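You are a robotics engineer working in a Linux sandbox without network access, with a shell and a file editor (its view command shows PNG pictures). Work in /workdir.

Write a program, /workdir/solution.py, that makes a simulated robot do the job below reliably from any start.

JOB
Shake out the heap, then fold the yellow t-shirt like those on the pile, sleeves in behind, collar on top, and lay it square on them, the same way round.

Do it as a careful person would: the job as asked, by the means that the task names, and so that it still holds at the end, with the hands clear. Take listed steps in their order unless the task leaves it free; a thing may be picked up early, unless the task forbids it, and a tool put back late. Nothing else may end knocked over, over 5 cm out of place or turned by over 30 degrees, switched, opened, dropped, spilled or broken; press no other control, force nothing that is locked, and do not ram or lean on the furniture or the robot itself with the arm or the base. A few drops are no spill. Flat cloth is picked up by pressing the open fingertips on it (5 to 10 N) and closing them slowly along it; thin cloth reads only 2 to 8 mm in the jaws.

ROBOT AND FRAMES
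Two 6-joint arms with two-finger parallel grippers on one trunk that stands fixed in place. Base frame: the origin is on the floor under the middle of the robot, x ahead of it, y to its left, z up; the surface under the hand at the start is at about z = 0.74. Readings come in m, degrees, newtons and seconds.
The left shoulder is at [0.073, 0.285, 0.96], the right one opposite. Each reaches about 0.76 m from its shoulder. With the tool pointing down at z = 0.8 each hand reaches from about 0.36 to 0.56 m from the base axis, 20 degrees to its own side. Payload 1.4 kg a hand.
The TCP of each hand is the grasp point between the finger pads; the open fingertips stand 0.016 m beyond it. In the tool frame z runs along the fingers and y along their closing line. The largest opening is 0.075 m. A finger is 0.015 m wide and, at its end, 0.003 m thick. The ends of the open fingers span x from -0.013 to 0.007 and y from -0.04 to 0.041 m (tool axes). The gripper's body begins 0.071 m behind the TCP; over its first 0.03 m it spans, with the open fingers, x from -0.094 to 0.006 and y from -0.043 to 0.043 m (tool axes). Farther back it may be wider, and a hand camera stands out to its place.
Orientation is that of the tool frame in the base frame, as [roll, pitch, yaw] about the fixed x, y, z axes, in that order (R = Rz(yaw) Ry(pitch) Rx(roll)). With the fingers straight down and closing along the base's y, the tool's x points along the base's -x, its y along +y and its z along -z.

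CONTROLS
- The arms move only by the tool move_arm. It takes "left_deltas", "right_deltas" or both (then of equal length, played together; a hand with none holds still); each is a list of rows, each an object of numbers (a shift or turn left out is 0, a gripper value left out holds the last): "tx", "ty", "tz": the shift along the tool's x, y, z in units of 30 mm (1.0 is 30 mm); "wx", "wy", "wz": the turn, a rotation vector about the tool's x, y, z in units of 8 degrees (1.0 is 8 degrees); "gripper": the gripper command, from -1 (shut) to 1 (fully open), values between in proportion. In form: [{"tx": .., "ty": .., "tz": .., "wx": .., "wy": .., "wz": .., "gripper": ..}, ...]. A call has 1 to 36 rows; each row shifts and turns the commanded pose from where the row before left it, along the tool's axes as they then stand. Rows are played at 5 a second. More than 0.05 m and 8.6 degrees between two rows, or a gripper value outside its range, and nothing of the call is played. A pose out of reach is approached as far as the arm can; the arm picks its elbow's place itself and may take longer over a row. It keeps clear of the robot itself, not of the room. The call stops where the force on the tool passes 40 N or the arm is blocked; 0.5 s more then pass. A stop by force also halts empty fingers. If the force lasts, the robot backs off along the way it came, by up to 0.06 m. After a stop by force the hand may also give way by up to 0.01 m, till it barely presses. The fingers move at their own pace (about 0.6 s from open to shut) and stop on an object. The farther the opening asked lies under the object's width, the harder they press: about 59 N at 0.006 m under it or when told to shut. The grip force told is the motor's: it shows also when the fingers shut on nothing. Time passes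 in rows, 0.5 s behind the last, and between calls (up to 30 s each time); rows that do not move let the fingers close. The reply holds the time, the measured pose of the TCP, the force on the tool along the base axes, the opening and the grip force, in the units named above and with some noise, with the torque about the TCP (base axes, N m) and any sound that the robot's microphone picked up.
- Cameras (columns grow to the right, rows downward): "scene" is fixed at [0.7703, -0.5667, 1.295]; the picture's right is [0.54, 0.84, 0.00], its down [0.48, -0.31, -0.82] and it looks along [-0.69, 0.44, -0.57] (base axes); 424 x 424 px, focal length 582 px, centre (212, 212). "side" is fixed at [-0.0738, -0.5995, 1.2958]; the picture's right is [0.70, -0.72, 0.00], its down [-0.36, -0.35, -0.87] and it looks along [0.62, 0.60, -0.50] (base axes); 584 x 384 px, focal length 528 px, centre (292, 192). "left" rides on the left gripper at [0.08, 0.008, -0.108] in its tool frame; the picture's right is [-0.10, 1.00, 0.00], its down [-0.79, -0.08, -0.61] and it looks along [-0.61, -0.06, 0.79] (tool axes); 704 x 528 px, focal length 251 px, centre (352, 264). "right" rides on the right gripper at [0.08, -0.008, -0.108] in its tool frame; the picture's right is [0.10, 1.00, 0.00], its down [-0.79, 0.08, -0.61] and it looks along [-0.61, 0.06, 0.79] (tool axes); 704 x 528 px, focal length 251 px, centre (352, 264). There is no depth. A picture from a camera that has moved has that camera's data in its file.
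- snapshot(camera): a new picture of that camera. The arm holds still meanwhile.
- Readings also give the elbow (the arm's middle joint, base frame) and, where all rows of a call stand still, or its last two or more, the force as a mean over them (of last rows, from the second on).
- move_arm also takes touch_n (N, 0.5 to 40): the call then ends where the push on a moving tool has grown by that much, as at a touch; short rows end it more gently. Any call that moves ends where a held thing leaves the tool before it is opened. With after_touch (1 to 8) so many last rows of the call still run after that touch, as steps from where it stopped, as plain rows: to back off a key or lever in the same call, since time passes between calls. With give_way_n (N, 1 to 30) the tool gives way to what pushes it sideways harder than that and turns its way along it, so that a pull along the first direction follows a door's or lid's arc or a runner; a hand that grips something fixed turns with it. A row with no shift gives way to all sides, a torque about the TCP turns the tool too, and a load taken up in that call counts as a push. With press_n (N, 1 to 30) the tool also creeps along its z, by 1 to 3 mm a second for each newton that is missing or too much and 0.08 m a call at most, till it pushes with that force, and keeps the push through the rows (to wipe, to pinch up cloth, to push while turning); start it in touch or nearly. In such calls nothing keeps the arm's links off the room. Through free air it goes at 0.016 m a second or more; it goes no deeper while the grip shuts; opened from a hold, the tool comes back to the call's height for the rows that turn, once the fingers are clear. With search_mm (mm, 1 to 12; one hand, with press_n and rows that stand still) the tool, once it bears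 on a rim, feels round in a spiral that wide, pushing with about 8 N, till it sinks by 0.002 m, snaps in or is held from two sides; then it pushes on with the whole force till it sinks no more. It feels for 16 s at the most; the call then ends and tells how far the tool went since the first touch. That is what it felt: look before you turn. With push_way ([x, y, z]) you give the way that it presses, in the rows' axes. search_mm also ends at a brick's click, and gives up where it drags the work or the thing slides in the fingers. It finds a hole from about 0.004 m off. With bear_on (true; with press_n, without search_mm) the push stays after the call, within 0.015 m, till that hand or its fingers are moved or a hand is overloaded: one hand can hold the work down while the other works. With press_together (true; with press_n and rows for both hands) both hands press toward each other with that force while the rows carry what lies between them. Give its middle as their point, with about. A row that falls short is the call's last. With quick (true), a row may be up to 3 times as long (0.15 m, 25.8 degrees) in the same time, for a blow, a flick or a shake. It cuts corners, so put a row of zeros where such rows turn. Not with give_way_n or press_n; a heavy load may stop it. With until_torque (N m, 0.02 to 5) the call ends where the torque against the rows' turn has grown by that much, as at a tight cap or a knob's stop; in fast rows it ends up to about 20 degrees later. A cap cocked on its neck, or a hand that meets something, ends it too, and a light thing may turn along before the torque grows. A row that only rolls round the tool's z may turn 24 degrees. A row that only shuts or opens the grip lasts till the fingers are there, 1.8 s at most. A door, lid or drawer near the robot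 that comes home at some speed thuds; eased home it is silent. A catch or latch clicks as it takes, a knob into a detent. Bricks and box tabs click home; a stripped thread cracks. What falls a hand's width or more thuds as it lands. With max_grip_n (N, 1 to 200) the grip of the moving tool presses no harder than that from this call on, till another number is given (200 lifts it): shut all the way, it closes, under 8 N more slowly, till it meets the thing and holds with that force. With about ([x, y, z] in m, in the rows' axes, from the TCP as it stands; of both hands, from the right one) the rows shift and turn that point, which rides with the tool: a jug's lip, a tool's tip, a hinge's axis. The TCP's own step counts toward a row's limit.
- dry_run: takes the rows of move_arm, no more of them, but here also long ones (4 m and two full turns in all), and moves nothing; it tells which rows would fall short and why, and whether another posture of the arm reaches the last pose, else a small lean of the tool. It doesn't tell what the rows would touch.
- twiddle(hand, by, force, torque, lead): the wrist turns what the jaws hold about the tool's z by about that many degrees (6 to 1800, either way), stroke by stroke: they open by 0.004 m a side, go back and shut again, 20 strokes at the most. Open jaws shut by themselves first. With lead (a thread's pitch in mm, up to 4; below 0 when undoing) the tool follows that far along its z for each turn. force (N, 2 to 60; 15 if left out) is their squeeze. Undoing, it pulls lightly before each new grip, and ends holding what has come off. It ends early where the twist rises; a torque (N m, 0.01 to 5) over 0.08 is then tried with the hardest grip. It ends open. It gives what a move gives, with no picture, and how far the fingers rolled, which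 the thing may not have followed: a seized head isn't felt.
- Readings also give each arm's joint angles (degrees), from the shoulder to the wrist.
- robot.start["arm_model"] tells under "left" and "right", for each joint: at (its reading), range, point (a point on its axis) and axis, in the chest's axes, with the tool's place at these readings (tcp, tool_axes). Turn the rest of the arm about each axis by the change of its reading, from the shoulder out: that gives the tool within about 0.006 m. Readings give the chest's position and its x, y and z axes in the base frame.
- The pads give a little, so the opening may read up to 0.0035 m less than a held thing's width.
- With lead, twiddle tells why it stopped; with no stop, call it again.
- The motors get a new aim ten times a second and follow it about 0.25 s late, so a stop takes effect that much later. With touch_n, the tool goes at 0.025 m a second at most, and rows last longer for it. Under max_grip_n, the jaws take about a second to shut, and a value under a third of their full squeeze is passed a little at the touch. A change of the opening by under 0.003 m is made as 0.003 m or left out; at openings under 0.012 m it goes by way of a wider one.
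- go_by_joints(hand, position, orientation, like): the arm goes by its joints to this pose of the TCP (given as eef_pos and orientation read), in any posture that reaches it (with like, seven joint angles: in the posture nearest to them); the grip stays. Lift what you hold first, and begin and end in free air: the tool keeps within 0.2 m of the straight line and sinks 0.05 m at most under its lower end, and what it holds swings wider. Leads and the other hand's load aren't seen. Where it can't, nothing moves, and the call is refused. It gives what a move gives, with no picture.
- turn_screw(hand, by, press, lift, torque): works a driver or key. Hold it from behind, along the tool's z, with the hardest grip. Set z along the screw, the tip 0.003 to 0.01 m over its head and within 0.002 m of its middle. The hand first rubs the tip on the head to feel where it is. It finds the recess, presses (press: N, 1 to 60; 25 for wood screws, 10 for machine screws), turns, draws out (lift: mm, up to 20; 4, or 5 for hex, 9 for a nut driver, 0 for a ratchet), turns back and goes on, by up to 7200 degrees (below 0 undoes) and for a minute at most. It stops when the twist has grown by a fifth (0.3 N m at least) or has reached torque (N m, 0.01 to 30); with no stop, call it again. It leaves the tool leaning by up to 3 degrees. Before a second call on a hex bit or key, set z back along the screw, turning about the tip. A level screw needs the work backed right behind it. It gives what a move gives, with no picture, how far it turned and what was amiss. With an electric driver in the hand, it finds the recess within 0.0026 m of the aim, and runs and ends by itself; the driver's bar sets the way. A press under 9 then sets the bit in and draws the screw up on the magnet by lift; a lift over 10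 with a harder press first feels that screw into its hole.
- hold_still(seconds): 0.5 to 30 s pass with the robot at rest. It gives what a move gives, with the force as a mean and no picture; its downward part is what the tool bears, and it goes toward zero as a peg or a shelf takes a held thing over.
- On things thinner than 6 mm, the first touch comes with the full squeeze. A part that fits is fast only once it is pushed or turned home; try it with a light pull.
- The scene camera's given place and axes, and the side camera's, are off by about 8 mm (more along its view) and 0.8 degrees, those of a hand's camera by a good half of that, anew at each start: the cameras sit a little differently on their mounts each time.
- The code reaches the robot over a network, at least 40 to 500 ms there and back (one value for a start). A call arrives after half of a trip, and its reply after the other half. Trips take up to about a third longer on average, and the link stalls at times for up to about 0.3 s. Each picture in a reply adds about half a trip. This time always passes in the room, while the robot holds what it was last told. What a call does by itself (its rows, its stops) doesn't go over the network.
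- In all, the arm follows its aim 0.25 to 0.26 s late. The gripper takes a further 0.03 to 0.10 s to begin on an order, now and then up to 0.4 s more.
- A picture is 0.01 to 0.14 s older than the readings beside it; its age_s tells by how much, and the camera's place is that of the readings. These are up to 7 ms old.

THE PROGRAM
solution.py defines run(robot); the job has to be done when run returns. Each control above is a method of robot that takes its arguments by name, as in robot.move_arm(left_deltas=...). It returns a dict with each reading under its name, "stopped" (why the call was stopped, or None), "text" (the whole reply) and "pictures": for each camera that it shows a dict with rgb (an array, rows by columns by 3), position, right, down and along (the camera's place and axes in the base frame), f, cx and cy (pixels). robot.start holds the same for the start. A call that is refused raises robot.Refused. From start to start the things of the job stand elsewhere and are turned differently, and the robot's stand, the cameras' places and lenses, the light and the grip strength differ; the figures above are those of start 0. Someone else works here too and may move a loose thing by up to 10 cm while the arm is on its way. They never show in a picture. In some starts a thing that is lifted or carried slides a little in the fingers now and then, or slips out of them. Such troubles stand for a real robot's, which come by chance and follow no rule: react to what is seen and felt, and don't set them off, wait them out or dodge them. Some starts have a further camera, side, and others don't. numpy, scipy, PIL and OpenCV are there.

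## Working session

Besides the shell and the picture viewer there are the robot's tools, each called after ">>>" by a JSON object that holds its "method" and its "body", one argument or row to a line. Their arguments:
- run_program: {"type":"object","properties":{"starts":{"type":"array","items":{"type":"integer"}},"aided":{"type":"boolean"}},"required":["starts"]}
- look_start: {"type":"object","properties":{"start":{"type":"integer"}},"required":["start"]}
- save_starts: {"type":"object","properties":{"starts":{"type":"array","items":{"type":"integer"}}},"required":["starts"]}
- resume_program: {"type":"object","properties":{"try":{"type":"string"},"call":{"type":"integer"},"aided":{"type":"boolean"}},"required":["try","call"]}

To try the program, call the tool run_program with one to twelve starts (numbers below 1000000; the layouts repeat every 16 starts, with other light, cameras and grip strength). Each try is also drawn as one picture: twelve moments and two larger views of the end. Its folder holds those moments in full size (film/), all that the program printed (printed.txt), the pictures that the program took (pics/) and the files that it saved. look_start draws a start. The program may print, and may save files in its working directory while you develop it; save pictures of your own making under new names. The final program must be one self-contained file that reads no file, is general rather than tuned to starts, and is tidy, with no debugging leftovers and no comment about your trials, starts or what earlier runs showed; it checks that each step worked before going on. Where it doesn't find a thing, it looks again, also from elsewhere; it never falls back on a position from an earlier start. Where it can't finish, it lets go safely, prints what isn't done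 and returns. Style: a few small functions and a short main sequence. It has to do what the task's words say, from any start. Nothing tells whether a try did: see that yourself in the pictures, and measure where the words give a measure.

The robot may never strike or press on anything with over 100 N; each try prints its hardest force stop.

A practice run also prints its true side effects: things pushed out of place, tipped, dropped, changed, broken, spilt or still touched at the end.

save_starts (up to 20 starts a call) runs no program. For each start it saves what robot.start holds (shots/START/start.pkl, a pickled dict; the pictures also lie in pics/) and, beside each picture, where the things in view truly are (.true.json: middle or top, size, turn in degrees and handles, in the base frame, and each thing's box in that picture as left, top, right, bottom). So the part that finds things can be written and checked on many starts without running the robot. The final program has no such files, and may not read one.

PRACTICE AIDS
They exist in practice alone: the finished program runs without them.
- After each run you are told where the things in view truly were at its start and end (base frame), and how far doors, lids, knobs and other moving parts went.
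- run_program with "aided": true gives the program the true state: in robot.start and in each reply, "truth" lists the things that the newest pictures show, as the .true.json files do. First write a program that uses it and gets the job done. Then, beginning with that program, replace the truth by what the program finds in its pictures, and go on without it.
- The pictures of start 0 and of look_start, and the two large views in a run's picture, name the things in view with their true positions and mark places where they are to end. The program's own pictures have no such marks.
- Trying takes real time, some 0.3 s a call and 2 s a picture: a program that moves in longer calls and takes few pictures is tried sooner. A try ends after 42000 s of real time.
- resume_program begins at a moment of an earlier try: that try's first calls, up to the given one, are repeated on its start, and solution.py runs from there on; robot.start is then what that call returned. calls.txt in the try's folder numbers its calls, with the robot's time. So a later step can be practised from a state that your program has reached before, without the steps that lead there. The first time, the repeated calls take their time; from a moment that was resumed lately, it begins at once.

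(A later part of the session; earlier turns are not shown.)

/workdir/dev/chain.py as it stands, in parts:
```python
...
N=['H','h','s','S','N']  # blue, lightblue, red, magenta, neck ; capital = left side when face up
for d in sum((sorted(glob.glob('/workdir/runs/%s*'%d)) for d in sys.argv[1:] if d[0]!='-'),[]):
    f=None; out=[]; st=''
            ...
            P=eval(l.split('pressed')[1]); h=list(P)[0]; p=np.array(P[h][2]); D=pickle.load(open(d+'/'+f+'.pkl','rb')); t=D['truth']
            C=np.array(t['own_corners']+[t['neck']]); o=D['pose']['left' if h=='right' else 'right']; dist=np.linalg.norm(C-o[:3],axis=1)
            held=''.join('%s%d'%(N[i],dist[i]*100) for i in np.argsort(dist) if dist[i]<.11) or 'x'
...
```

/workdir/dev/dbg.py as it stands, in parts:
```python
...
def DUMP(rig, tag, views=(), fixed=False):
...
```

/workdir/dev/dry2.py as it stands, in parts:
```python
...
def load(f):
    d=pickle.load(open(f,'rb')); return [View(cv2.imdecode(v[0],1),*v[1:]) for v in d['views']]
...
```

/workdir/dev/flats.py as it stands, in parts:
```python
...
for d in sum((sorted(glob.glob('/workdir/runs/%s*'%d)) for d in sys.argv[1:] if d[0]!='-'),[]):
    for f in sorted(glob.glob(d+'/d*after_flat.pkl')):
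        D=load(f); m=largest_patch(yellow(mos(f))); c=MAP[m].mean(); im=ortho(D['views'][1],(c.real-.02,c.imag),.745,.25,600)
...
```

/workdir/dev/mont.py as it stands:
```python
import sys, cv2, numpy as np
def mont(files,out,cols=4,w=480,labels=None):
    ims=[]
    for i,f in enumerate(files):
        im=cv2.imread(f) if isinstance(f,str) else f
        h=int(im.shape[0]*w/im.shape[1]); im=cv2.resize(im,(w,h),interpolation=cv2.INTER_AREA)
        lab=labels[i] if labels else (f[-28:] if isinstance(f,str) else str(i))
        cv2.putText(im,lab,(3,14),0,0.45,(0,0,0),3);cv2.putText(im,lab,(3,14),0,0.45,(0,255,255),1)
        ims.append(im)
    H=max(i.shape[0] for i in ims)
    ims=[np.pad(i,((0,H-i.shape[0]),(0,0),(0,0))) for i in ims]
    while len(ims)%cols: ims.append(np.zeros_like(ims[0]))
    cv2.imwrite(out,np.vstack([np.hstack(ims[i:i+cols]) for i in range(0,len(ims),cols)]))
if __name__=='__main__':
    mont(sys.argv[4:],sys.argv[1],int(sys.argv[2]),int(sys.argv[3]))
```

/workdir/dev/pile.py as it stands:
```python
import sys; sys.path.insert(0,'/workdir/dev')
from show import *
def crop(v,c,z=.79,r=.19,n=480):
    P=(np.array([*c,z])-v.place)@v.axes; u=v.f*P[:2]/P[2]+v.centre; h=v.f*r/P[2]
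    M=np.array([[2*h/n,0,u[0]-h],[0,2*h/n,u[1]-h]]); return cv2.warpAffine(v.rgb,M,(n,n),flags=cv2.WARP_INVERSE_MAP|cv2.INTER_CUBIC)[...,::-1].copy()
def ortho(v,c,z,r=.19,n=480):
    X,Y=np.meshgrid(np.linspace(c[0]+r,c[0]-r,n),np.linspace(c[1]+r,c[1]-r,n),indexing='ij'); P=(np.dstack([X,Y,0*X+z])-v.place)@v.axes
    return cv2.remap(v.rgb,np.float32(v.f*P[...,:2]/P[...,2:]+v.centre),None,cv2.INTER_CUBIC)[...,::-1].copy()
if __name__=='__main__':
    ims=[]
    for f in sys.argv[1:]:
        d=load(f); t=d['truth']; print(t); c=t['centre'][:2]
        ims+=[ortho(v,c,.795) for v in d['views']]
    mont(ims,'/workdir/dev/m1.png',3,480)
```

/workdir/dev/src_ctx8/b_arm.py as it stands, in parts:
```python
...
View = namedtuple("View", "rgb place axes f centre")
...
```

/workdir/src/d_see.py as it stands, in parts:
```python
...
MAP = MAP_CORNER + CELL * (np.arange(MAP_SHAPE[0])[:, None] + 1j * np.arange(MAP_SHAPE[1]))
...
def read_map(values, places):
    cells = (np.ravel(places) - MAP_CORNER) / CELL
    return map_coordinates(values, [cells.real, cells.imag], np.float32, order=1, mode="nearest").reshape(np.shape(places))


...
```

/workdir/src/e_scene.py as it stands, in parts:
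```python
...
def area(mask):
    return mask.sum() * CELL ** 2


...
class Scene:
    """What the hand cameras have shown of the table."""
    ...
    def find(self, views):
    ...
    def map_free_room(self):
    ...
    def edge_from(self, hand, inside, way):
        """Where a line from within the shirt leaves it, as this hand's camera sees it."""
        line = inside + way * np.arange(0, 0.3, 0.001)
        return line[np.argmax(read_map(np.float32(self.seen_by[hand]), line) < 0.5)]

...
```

View /workdir/dev/m1.png

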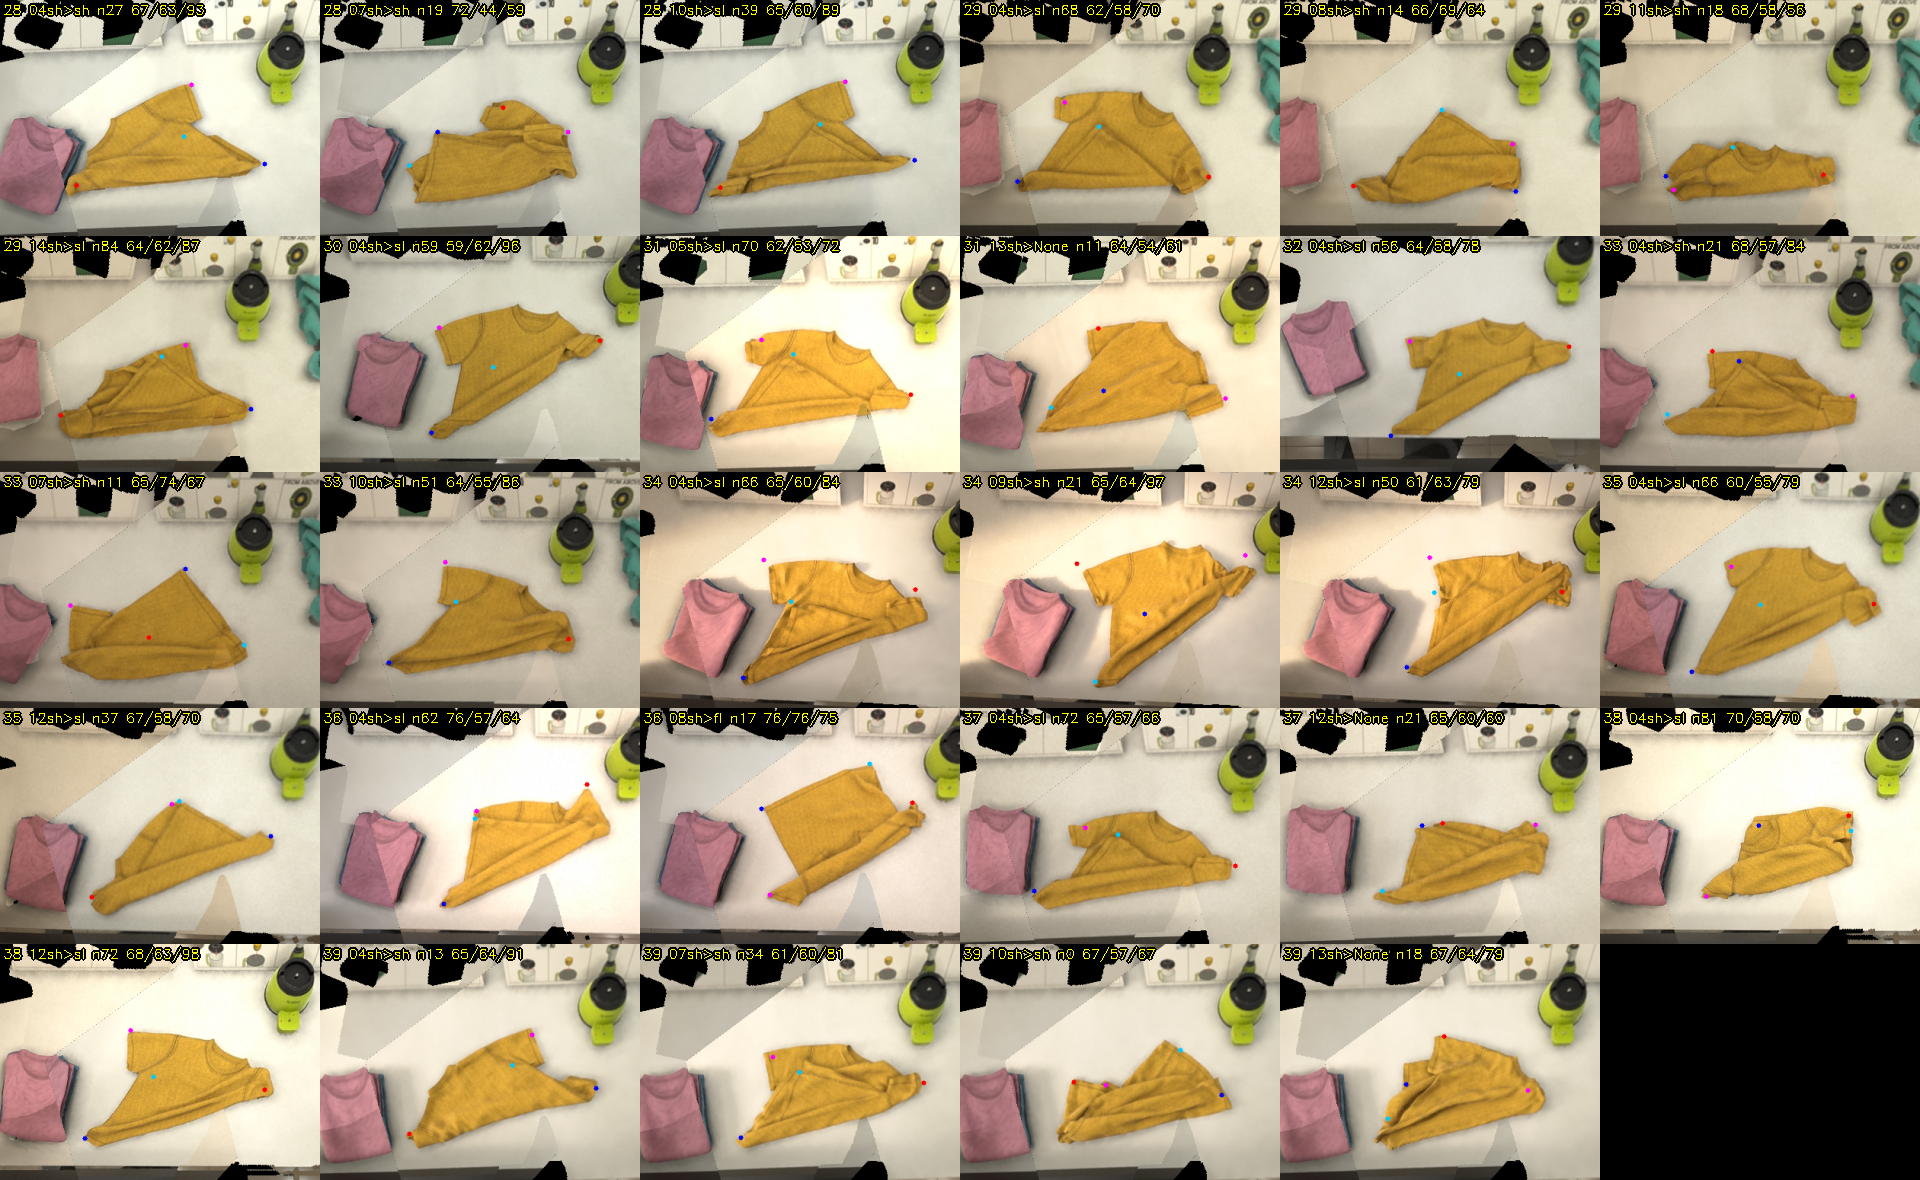

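```bash
cd /workdir && python3 dev/seq.py 040 043 '-k=flat' -c=5 -w=384; for d in runs/040_* runs/043_*; do grep -A5 "after_flat " $d/log.txt | grep -E "after_flat|area|neckline|  *own \(" | sed -E 's/^ *[0-9.]+ +[0-9]+ //; s/call.*//' | tr '\n' ' ' | sed -E "s/d([0-9]+)_after_flat/\n${d:14} \1/g"; done | cut -c1-230
```

```text
28 12  area 0.125 whole 0.79 -4 near 0.76 -4 far 0.58 161 top 0.79 -4 stray 0.203 neckline [0.019 0.029 0.033] 
29 16  area 0.120 whole 0.43 -14 near 0.73 -3 far 0.67 172 top 0.82 91 stray 0.240 neckline [0.022 0.    0.015] 
30 06  area 0.131 whole 0.93 2 near 0.93 4 far 0.47 -167 top 0.93 2 stray 0.204 neckline [0.085 0.04  0.058] own (0.005-0.015j) 
31 07  area 0.132 whole 0.79 -1 near 0.95 -2 far 0.58 -174 top 0.79 -1 stray 0.192 neckline [0.046 0.059 0.078] own (-0.005+0.002j) 
32 06  area 0.128 whole 0.94 3 near 0.96 6 far 0.54 174 top 0.94 3 stray 0.195 neckline [0.055 0.075 0.073] own (-0.006-0.015j) 
33 12  area 0.121 whole 0.79 -6 near 0.89 0 far 0.50 -160 top 0.79 -6 stray 0.170 neckline [0.056 0.055 0.054] own (-0.023-0.036j) 
33 15  area 0.121 whole 0.83 -1 near 0.75 -4 far 0.56 -167 top 0.83 -1 stray 0.201 neckline [0.07  0.057 0.061] own (-0.02+0.007j) 
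34 06  area 0.121 whole 0.78 1 near 0.74 4 far 0.53 -154 top 0.81 22 stray 0.184 neckline [0.012 0.011 0.008] 
35 06  area 0.133 whole 0.87 1 near 0.96 4 far 0.54 175 top 0.87 1 stray 0.225 neckline [0.056 0.062 0.078] own (0.001-0.009j) 
36 09  area 0.118 whole 0.65 12 near 0.76 2 far 0.56 -169 top 0.69 -4 stray 0.156 neckline [0.083 0.032 0.012] own (0.004+0.006j) 
37 06  area 0.127 whole 0.79 -3 near 0.86 -1 far 0.54 -170 top 0.79 -3 stray 0.201 neckline [0.056 0.061 0.05 ] own (0.003-0.035j) 
38 06  area 0.132 whole 0.95 5 near 0.93 3 far 0.56 -162 top 0.95 5 stray 0.206 neckline [0.064 0.072 0.066] own (0.001+0.011j) 
38 14  area 0.130 whole 0.91 3 near 0.97 3 far 0.52 162 top 0.91 3 stray 0.211 neckline [0.079 0.069 0.073] own (-0-0.006j) 
41 15  area 0.110 whole 0.71 2 near 0.81 0 far 0.60 158 top 0.71 7 stray 0.189 neckline [0.012 0.02  0.019] neckline [0.027 0.021 0.021] 
43 06  area 0.127 whole 0.94 -1 near 0.95 -1 far 0.49 152 top 0.94 -1 stray 0.186 neckline [0.077 0.067 0.07 ] own (-0.003-0.002j) 
43 16  area 0.076 whole 0.43 34 near 0.71 -2 far 0.53 -160 top 0.74 50 stray 0.147 neckline [0.038 0.05  0.028] 
44 10  area 0.118 whole 0.68 12 near 0.75 0 far 0.56 178 top 0.72 12 stray 0.184 neckline [0.019 0.015 0.016] neckline [0.018 0.016 0.014] 
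45 06  area 0.116 whole 0.60 11 near 0.71 -1 far 0.59 172 top 0.70 8 stray 0.165 neckline [0.01  0.012 0.015] neckline [0.015 0.029 0.029] 
46 10  area 0.128 whole 0.86 -3 near 0.92 0 far 0.57 171 top 0.86 -3 stray 0.208 neckline [0.067 0.045 0.05 ] own (0.003-0.022j) 
47 06  area 0.124 whole 0.72 1 near 0.92 -1 far 0.56 174 top 0.72 1 stray 0.208 neckline [0.089 0.083 0.128] own (-0.036-0.003j) 
47 14  area 0.122 whole 0.74 5 near 0.87 0 far 0.54 175 top 0.74 5 stray 0.172 neckline [0.06  0.059 0.054] own (-0.019+0.038j) 
48 05  area 0.069 whole 0.43 41 near 0.76 2 far 0.53 -152 top 0.70 63 stray 0.151 neckline [0.107 0.065 0.051] 
49 11  area 0.090 whole 0.43 -64 near 0.72 2 far 0.54 150 top 0.68 90 stray 0.189 neckline [0.02  0.026 0.02 ] 
50 06  area 0.120 whole 0.77 0 near 0.81 4 far 0.56 175 top 0.77 25 stray 0.175 neckline [0.014 0.012 0.016] neckline [0.07  0.058 0.069] own (-0.013-0.029j) 
50 15  area 0.081 whole 0.41 52 near 0.77 7 far 0.57 153 top 0.65 93 stray 0.109 neckline [0.031 0.027 0.032] 
51 05  area 0.119 whole 0.93 0 near 0.97 0 far 0.54 -151 top 0.93 0 stray 0.229 neckline [0.068 0.066 0.067] own (-0.041+0.01j) 
51 07  area 0.128 whole 0.89 -3 near 0.93 -2 far 0.53 168 top 0.89 -3 stray 0.185 neckline [0.061 0.055 0.069] own (0.003-0.008j) 
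```

View /workdir/dev/m1.png

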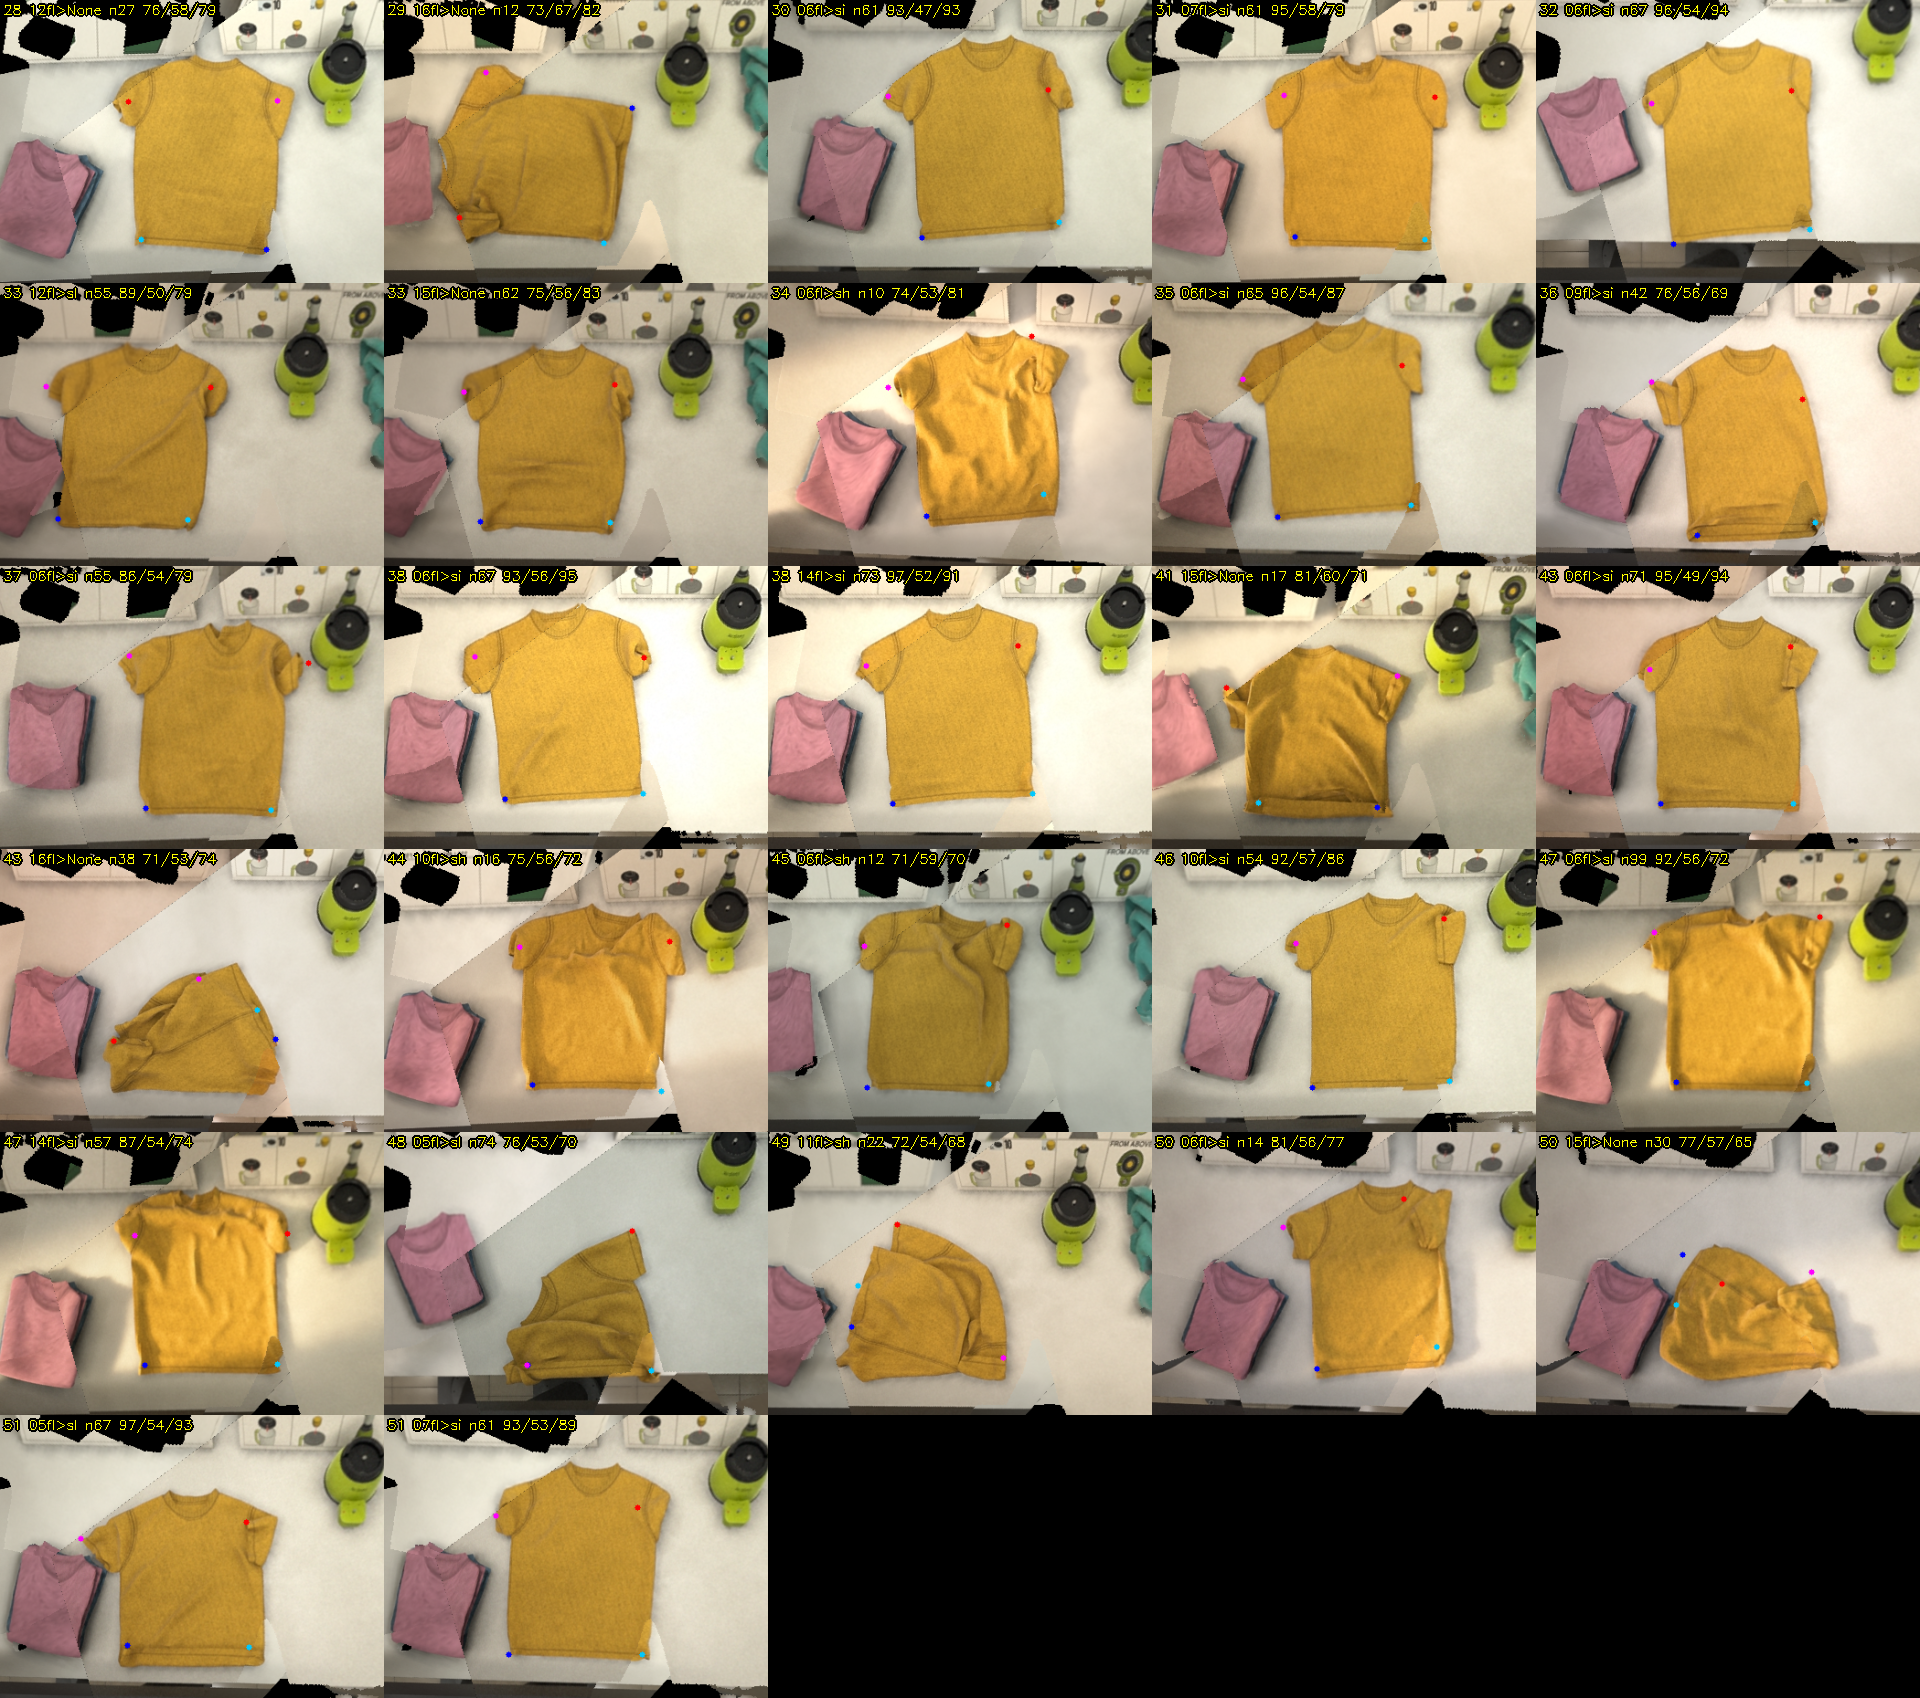

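```bash
cd /workdir && cat dev/dry2.py; cat dev/dry.sh; cat > dev/depth.py <<'EOF'
import sys; sys.path.insert(0,'/workdir/dev')
from pile import *
import re,solution as S
S.LOG=lambda *a:None
for d in sum((sorted(glob.glob('/workdir/runs/%s*'%d)) for d in sys.argv[1:]),[]):
    fs=sorted(glob.glob(d+'/d*_after_*.pkl'))
    if not any(f.endswith('after_flat.pkl') for f in fs): continue
    sc=Scene()
    for f in fs:
        D=load(f); sc.find(D['views']); sc.map_free_room()
        if f.endswith('after_flat.pkl') and area(sc.shirt)>.1:
            P=MAP[sc.shirt]; y=P.mean().imag; t=D['truth']; line=np.arange(.5,.79,.002)+1j*y
            foot=[ (line+1j*dy)[np.argmax(read_map(sc.to_things,line+1j*dy)<0)].real for dy in (-.1,0,.1,.25)]
            print(d[-2:],f.split('/')[-1][:3],'map x %.3f..%.3f y %.2f'%(sc.edge_from('left',P.mean(),-1).real,P.real.max(),y),'foot',np.round(foot,3),'true hem',[c[0] for c in t['own_corners'][:2]],'neck',t['neck'],'top',t['top_z'])
EOF
python3 dev/depth.py 040_start28 040_start31 040_start33 040_start37 040_start38 043_start44 043_start45 043_start47 043_start43; python3 - <<'EOF'
import json,glob
for k in (5,1,12):
    for f in glob.glob('/workdir/shots/%d/pics/*scene*.true.json'%k)[:1]:
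        for t in (lambda j: j if isinstance(j,list) else j.get('things',j))(json.load(open(f))): print(k,{a:b for a,b in t.items() if a not in('box',)}) if 'leaf' in str(t).lower() or 'broch' in str(t).lower() else None
EOF
```

```text
"""dry2.py DUMPS [-s also shake_out] [-n only choose]: the chosen step on a kinematic stand-in (no cloth) in saved scenes; report strain along all rows."""
import pickle,sys,os,glob,time,numpy as np
from scipy.spatial.transform import Rotation as Rot
FILES=[os.path.abspath(a) for a in sys.argv[1:] if a[0]!='-']; os.makedirs('/tmp/dry',exist_ok=True); os.chdir('/tmp/dry')
exec(compile(open('/workdir/solution.py').read(),'solution.py','exec'))
def load(f):
    d=pickle.load(open(f,'rb')); return [View(cv2.imdecode(v[0],1),*v[1:]) for v in d['views']]
class R:
    class Refused(Exception): pass
    def __init__(s,st): s.start=st; s.r=dict(st); s.n=0; s.worst=(0,); s.rows=[]; s.gap=(999,); s.leans=[]
    def move_arm(s,quick=False,**kw):
        r=dict(s.r); s.n+=1
        for i in range(len(kw['left_deltas'])):
            J={}
            for h in HANDS:
                w=kw[h+'_deltas'][i]; p=np.array(r[h+'_eef_pos']); A=Rot.from_euler('xyz',r[h+'_orientation'],degrees=True).as_matrix()
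                t=np.array([w['tx'],w['ty'],w['tz']])*.03; o=np.array([w['wx'],w['wy'],w['wz']])*8; k=3 if quick else 1
                assert np.linalg.norm(t)<=.05*k and np.linalg.norm(o)<=8.6*k
                p=p+A@t; A=A@Rot.from_rotvec(o,degrees=True).as_matrix(); P=pose_of(h,p+A@TCP_TO_TIP,A); J[h]=joints_for(h,P); s.rows.append((h,P))
                r[h+'_eef_pos']=list(p); r[h+'_orientation']=list(Rot.from_matrix(A).as_euler('xyz',degrees=True)); r[h+'_gripper_width']=max(.003,(w['gripper']+1)*.0375)
            e=strain(rig,scene,J); e[272:286]*=min(p[2] for _,p in s.rows[-2:])>.735; j=int(e.argmax())
            D=np.linalg.norm(balls('left',J['left'])[:,None]-balls('right',J['right']),axis=2)-RADII[:,None]-RADII; s.gap=min(s.gap,(int(1e3*D.min()),'%d-%d'%divmod(int(D.argmin()),16),s.n))
            if e[j]>s.worst[0]: s.worst=(round(float(e[j]),3),('arm%d-%d'%divmod(j,16) if j<256 else 'trunk%d-%d'%divmod(j-256,8) if j<272 else 'room%d-%d'%divmod(j-272,7) if j<286 else 'joint%d'%(j-286)),'call',s.n,s.rows[-2][1].round(2).tolist(),s.rows[-1][1].round(2).tolist())
        span=np.linalg.norm(np.subtract(r['left_eef_pos'],r['right_eef_pos'])); r['right_wrist_force']=[0,10.*(span>(.385 if abs(r["left_eef_pos"][1]-r["right_eef_pos"][1])<.25 else .46)),0]
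        P=dict(s.rows[-2:]); w=unit(flat(P['left'])-flat(P['right']))/1j; ax=axes_at(P)
        if r['left_gripper_width']<.01: s.leans.append(' '.join('%s(%d,%d,%d)'%(h[0],k*np.degrees(np.arcsin((flat(ax[h][:,2])/w).imag)),np.degrees(np.arcsin((flat(ax[h][:,2])/w).real)),(np.angle(flat(ax[h][:,1])/w,deg=1)+90)%180-90) for h,k in zip(HANDS,(-1,1))))
        r['text']=''; r['t']+=.2*len(kw['left_deltas'])+.7; s.r=r; return r
    def hold_still(s,seconds): return s.r
    def snapshot(s,camera): return dict(pictures={camera:s.start['pictures'][camera]})
V.update(eval(os.environ.get('V','{}')))
DUMP=lambda *a,**k:None
places=[]; _bp=Scene.best_place
def best_place(*a):
    p=_bp(*a); places.append(p); c=(p.at(np.array(a[1]))-MAP_CORNER)/CELL; cv2.polylines(IM[-1],[np.int32(np.c_[c.imag,c.real])],True,{10:(255,0,0),5:(0,0,255)}.get(a[2],(0,150,0)),2); return p
Scene.best_place=best_place

IM=[];LABS=[]; NOTES=[]
def trailing_end(rig,scene,hand,way,inset): return flat(rig.pose['right' if hand=='left' else 'left'])+way*.25
_pinch=pinch
def pinch(rig,scene,pl,*a,**k):
    for h,p in pl.items():
        c=(p-MAP_CORNER)/CELL
        if robot.n<3: cv2.circle(IM[-1],(int(c.imag),int(c.real)),4,(255,0,0) if h=='left' else (0,0,255),-1)
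    return _pinch(rig,scene,pl,*a,**k)
def LOG(rig,*a):
    if a[0] in ('neckline','own') or str(a[0])[:4] in ('area','pile') or (a[0]=='strained' and not a[1]): NOTES.append(' '.join(map(str,a[:-1] if a[0]=='strained' else a)))
for f in FILES:
    robot=R(pickle.load(open('/workdir/shots/0/start.pkl','rb'))); rig=RIG[0]=Rig(robot); scene=Scene(); IM.append(None)
    k=re.search(r'start(\d+)',f).group(1)
    for g in [sorted(glob.glob('/workdir/runs/*_start%s/d01_after_None.pkl'%k))[-1],f]: scene.find(load(g)); scene.map_free_room()
    scene.find=lambda v:True; scene.map_free_room=lambda:None; scene.look(rig); robot.worst=(0,); robot.gap=(999,); robot.leans=[]; robot.n=0; NOTES.clear(); IM[-1]=mosaic(scene.maps)[...,::-1].copy(); e=''; n=len(places)
    if '-m' in sys.argv: IM[-1][scene.to_things<0]//=2; IM[-1][~scene.bare,0]=255; IM[-1][abs(scene.to_pile)<.003]=0
    last=[v for k2,v in globals().items() if k2 in NAMES and 'after_'+NAMES[k2] in f]
    step=next_step(scene,last); name=step and NAMES[step[0].__name__]
    try: step and (name!='shake' or '-s' in sys.argv) and '-n' not in sys.argv and step[0](rig,scene,0,*step[1:])
    except Interrupted as x: e=repr(x)
    LABS.append(f.split('start')[-1][:6]+' '+str(name)+(' %d'%step[-1] if name in('shake','sleeves') else '')); print(f[14:17],LABS[-1],*(NOTES if '-l' not in sys.argv else [robot.gap]+[robot.leans[i]+' |' for i in (0,-2,-1) if robot.leans]),'cost %.3f'%places[-1].share**.5 if len(places)>n else '',robot.worst if robot.worst[0]>(.0125 if 'trunk' in str(robot.worst) else .006) else '',e)
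sys.path.insert(0,'/workdir/dev'); from mont import mont
mont([i[60:370,80:500][::-1,::-1].copy() for i in IM],'/workdir/dev/m1.png',7,275,LABS)
#!/bin/sh
cd /workdir; export OMP_NUM_THREADS=1 OPENBLAS_NUM_THREADS=1
python3 dev/dry.py 0 1 2 3 4 5 $@ > /tmp/d1.txt 2>&1 & python3 dev/dry.py 6 7 8 10 11 14 $@ > /tmp/d2.txt 2>&1; wait; cut -c1-210 /tmp/d1.txt /tmp/d2.txt
12 {'name': 'leaflet', 'centre': [0.724, -0.518, 0.873], 'size': [0.42, 0.193, 0.265], 'yaw': -90.0, 'tilt': 0, 'foot_top_z': [0.74, 1.005]}Traceback (most recent call last):
  File "/workdir/dev/depth.py", line 8, in <module>
    sc=Scene()
       ^^^^^
NameError: name 'Scene' is not defined
```

```bash
cd /workdir && cat dev/show.py | head -20; cat > dev/lib.py <<'EOF'
import sys,os,glob,re,pickle; sys.path.insert(0,'/workdir/dev')
for _f in sorted(glob.glob('/workdir/src/[a-g]_*.py')): exec(compile(open(_f).read(),_f,'exec'))
from mont import mont
LOG=DUMP=lambda *a,**k:None; RIG=[None]; V={}
def load(f):
    d=pickle.load(open(f,'rb')); d['views']=[View(cv2.imdecode(v[0],1),*v[1:]) for v in d['views']]; return d
def ortho(v,c,z,r=.19,n=480):
    X,Y=np.meshgrid(np.linspace(c[0]+r,c[0]-r,n),np.linspace(c[1]+r,c[1]-r,n),indexing='ij'); P=(np.dstack([X,Y,0*X+z])-v.place)@v.axes
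    return cv2.remap(v.rgb,np.float32(v.f*P[...,:2]/P[...,2:]+v.centre),None,cv2.INTER_CUBIC)[...,::-1].copy()
opt=dict((a[1:]+'=').split('=')[:2] for a in sys.argv[1:] if a[0]=='-')
DIRS=sum((sorted(glob.glob('/workdir/runs/%s*'%d)) for d in sys.argv[1:] if d[0]!='-'),[])
def states(kinds):
    for d in DIRS:
        fs=sorted(glob.glob(d+'/d*_after_*.pkl')); want=[f for f in fs if re.fullmatch(kinds,f[:-4].split('after_')[1])]
        sc=Scene()
        for f in (fs[:1]+want if want else []):
            D=load(f); sc.find(D['views']); sc.map_free_room()
            if f in want: yield '%s/%s'%(re.search(r'start(\d+)',d).group(1),f.split('/')[-1][1:3]),sc,D
EOF
cat > dev/depth.py <<'EOF'
from lib import *
for name,sc,D in states('flat'):
    if area(sc.shirt)>.1:
        P=MAP[sc.shirt]; y=P.mean().imag; t=D['truth']; line=np.arange(.5,.79,.002)+1j*y
        foot=[ (line+1j*dy)[np.argmax(read_map(sc.to_things,line+1j*dy)<0)].real for dy in (-.1,0,.1,.25)]
        print(name,'map x %.3f..%.3f y %.2f'%(sc.edge_from('left',P.mean(),-1).real,P.real.max(),y),'foot',np.round(foot,3),'true hem',[c[0] for c in t['own_corners'][:2]],'neck',t['neck'],'top',t['top_z'])
EOF
python3 dev/depth.py 040_start28 040_start31 040_start33 040_start37 040_start38 043_start44 043_start45 043_start47 043_start43
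```

```text
import sys,glob,pickle,time; sys.path.insert(0,'/workdir/dev')
from mont import mont
exec(''.join(open(f).read() for f in sorted(glob.glob('/workdir/src/[a-d]_*.py'))))
np.set_printoptions(precision=3, suppress=True, linewidth=170)
def load(f):
    d=pickle.load(open(f,'rb')); d['views']=[View(cv2.imdecode(v[0],1),*v[1:]) for v in d['views']]; return d
def mos(f,z=TABLE+.003):
    d=load(f); vs=d['views'][::-1] if '/004_' in f else d['views']; return mosaic([table_map(v,z) for v in vs])
def px(p): c=(p-MAP_CORNER)/CELL; return int(round(c.imag)),int(round(c.real))
def draw(im,pts,col,r=0):
    for p in np.atleast_1d(pts): cv2.circle(im,px(p),r,col,-1 if r<2 else 1)
def cut(im,crop=(40,370,60,520)): return im[crop[0]:crop[1],crop[2]:crop[3]][::-1,::-1].copy()
def top(f,crop=(40,370,60,520),marks=True):
    out=mos(f)[...,::-1].copy(); d=pickle.load(open(f,'rb')); t=d.get('truth')
    if t and marks:
        for p,c in zip(t['own_corners']+[t['neck']],[(255,0,0),(255,200,0),(0,0,255),(255,0,255),(0,160,0)]): draw(out,complex(*p[:2]),c,3)
    return cut(out,crop)
if __name__=='__main__':
    fs=sys.argv[4:]; mont([top(f) if f.endswith('pkl') else f for f in fs],sys.argv[1],int(sys.argv[2]),int(sys.argv[3]),[f.split('/')[-2][9:]+' '+f.split('/')[-1][:-4] for f in fs])
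28/12 map x 0.192..0.610 y -0.25 foot [0.618 0.636 0.622 0.596] true hem [0.192, 0.215] neck [0.614, -0.282, 0.742] top 0.774
31/07 map x 0.195..0.612 y -0.26 foot [0.628 0.654 0.626 0.598] true hem [0.221, 0.214] neck [0.608, -0.272, 0.742] top 0.769
33/12 map x 0.204..0.604 y -0.10 foot [0.632 0.644 0.624 0.588] true hem [0.222, 0.221] neck [0.612, -0.123, 0.742] top 0.774
33/15 map x 0.198..0.598 y -0.17 foot [0.612 0.66  0.63  0.63 ] true hem [0.217, 0.215] neck [0.609, -0.172, 0.742] top 0.779
37/06 map x 0.196..0.612 y -0.27 foot [0.63  0.636 0.61  0.6  ] true hem [0.208, 0.205] neck [0.607, -0.308, 0.754] top 0.777
38/06 map x 0.226..0.650 y -0.19 foot [0.678 0.672 0.66  0.66 ] true hem [0.229, 0.241] neck [0.646, -0.177, 0.745] top 0.776
38/14 map x 0.227..0.648 y -0.21 foot [0.666 0.688 0.668 0.664] true hem [0.218, 0.241] neck [0.644, -0.204, 0.745] top 0.774
44/10 map x 0.217..0.612 y -0.26 foot [0.62  0.65  0.618 0.6  ] true hem [0.222, 0.208] neck [0.601, -0.327, 0.742] top 0.777
45/06 map x 0.209..0.612 y -0.17 foot [0.61  0.636 0.626 0.608] true hem [0.216, 0.224] neck [0.591, -0.219, 0.743] top 0.78
47/06 map x 0.211..0.604 y -0.25 foot [0.62  0.628 0.622 0.602] true hem [0.229, 0.227] neck [0.591, -0.28, 0.756] top 0.779
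47/14 map x 0.211..0.612 y -0.25 foot [0.62  0.644 0.628 0.602] true hem [0.228, 0.23] neck [0.608, -0.245, 0.76] top 0.782
43/06 map x 0.206..0.624 y -0.22 foot [0.664 0.658 0.668 0.654] true hem [0.218, 0.218] neck [0.622, -0.237, 0.742] top 0.771
```

```bash
cd /workdir; python3 dev/tri.py 042 043 '-k=sides|pile' -c=5 -w=384; for d in runs/040_* runs/043_*; do grep -A1 "after_sleeves " $d/log.txt | grep area | awk '{printf "%s/%s ", $4,$9}'; done; echo; for d in runs/040_* runs/043_*; do grep -A1 "after_shake " $d/log.txt | grep area | awk '{printf "%s/%s ", $4,$9}'; done
```

```text
042 35 d01 pile 6.9/6.6 W186 fill0.86 low789 top 0.821 mid (-18,3) neck (91,-7) [(-113,-80),(110,-59),(76,97),(-113,81)] fit (112,-5) 0
043 43 d07 sides 4.4/4.2 len 431 way-11 (636,-265) [(80,-74),(78,-80),(78,-76)]
043 43 d08 pile 4.9/6.5 W203 fill0.83 low788 top 0.821 mid (-15,-1) neck (90,-29) [(-111,-71),(75,-105),(89,76),(-104,78)] fit (107,0) 0
043_start44 48.7   255 INTERRUPTED Interrupted('stopped in row 8 (right hand): the held thing left the tool; the command
043_start44 467.2  6333 INTERRUPTED Empty()
043 46 d11 sides 2.4/3.5 len 434 way-12 (643,-296) [(77,-74),(80,-81),(82,-76)]
043 46 d12 pile 7.0/6.6 W200 fill0.83 low780 top 0.819 mid (-14,-1) neck (93,4) [(-104,-86),(87,-88),(70,105),(-118,74)] fit (105,0) 1
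043_start47 259.1  2544 INTERRUPTED Interrupted('stopped in row 4 (left hand): the held thing left the tool; the commande
043_start47 291.1  2767 INTERRUPTED Interrupted('stopped in row 7 (left hand): the held thing left the tool; the commande
043_start47 327.4  3105 INTERRUPTED Empty()
043 47 d15 sides 4.3/4.1 len 423 way1 None [(51,-82),(55,-82),(61,-82)]
043 50 d07 sides 2.4/3.5 len 423 way0 (628,-249) [(87,-69),(91,-82),(87,-64)]
043 50 d08 pile 4.8/4.8 W200 fill0.85 low783 top 0.822 mid (-8,1) neck (131,-22) [(-98,-86),(109,-98),(102,82),(-97,92)] fit (107,-15) -2
043_start50 418.1  5652 INTERRUPTED Interrupted('out of reach')
043 51 d08 sides 3.6/4.3 len 428 way-9 (630,-256) [(78,-85),(79,-89),(76,-84)]
043 51 d09 pile 7.3/6.5 W203 fill0.86 low785 top 0.818 mid (-14,4) neck (92,0) [(-109,-76),(83,-98),(72,110),(-104,82)] fit (116,-9) 0
0.101/0.85 0.112/0.92 0.100/0.76 0.096/0.84 0.090/0.97 0.085/0.88 0.100/0.90 0.106/0.89 0.095/0.80 0.055/0.63 0.109/0.96 0.059/0.63 0.098/0.56 0.098/0.91 0.096/0.96 0.104/0.91 0.108/0.65 0.114/0.73 0.100/0.72 0.054/0.67 0.098/0.92 0.113/0.90 0.107/0.68 0.100/0.76 0.080/0.71 0.095/0.91 0.105/0.95 0.113/0.89 0.049/0.64 0.050/0.56 0.095/0.86 0.128/0.98 
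0.069/0.67 0.069/0.72 0.071/0.65 0.088/0.62 0.057/0.66 0.047/0.68 0.069/0.64 0.074/0.59 0.080/0.62 0.083/0.64 0.068/0.64 0.071/0.68 0.084/0.65 0.072/0.64 0.078/0.65 0.082/0.65 0.065/0.61 0.090/0.60 0.058/0.67 0.062/0.76 0.079/0.76 0.071/0.65 0.058/0.65 0.058/0.70 0.075/0.68 0.067/0.65 0.072/0.61 0.062/0.67 0.074/0.67 0.076/0.67 0.066/0.67 0.047/0.68 0.052/0.63 0.056/0.50 0.070/0.65 0.082/0.71 0.089/0.69 0.091/0.81 0.092/0.64 0.052/0.58 0.065/0.59 0.052/0.71 0.071/0.67 0.069/0.57 0.064/0.77 0.071/0.65 0.080/0.52 0.069/0.68 0.077/0.63 0.074/0.65 0.052/0.66 0.076/0.65 0.072/0.67 0.063/0.65 0.077/0.67 0.093/0.62 0.057/0.80 0.072/0.64 0.065/0.62 0.079/0.70 0.065/0.54 0.092/0.77 0.049/0.54 0.069/0.72 0.061/0.75 0.081/0.72 
```

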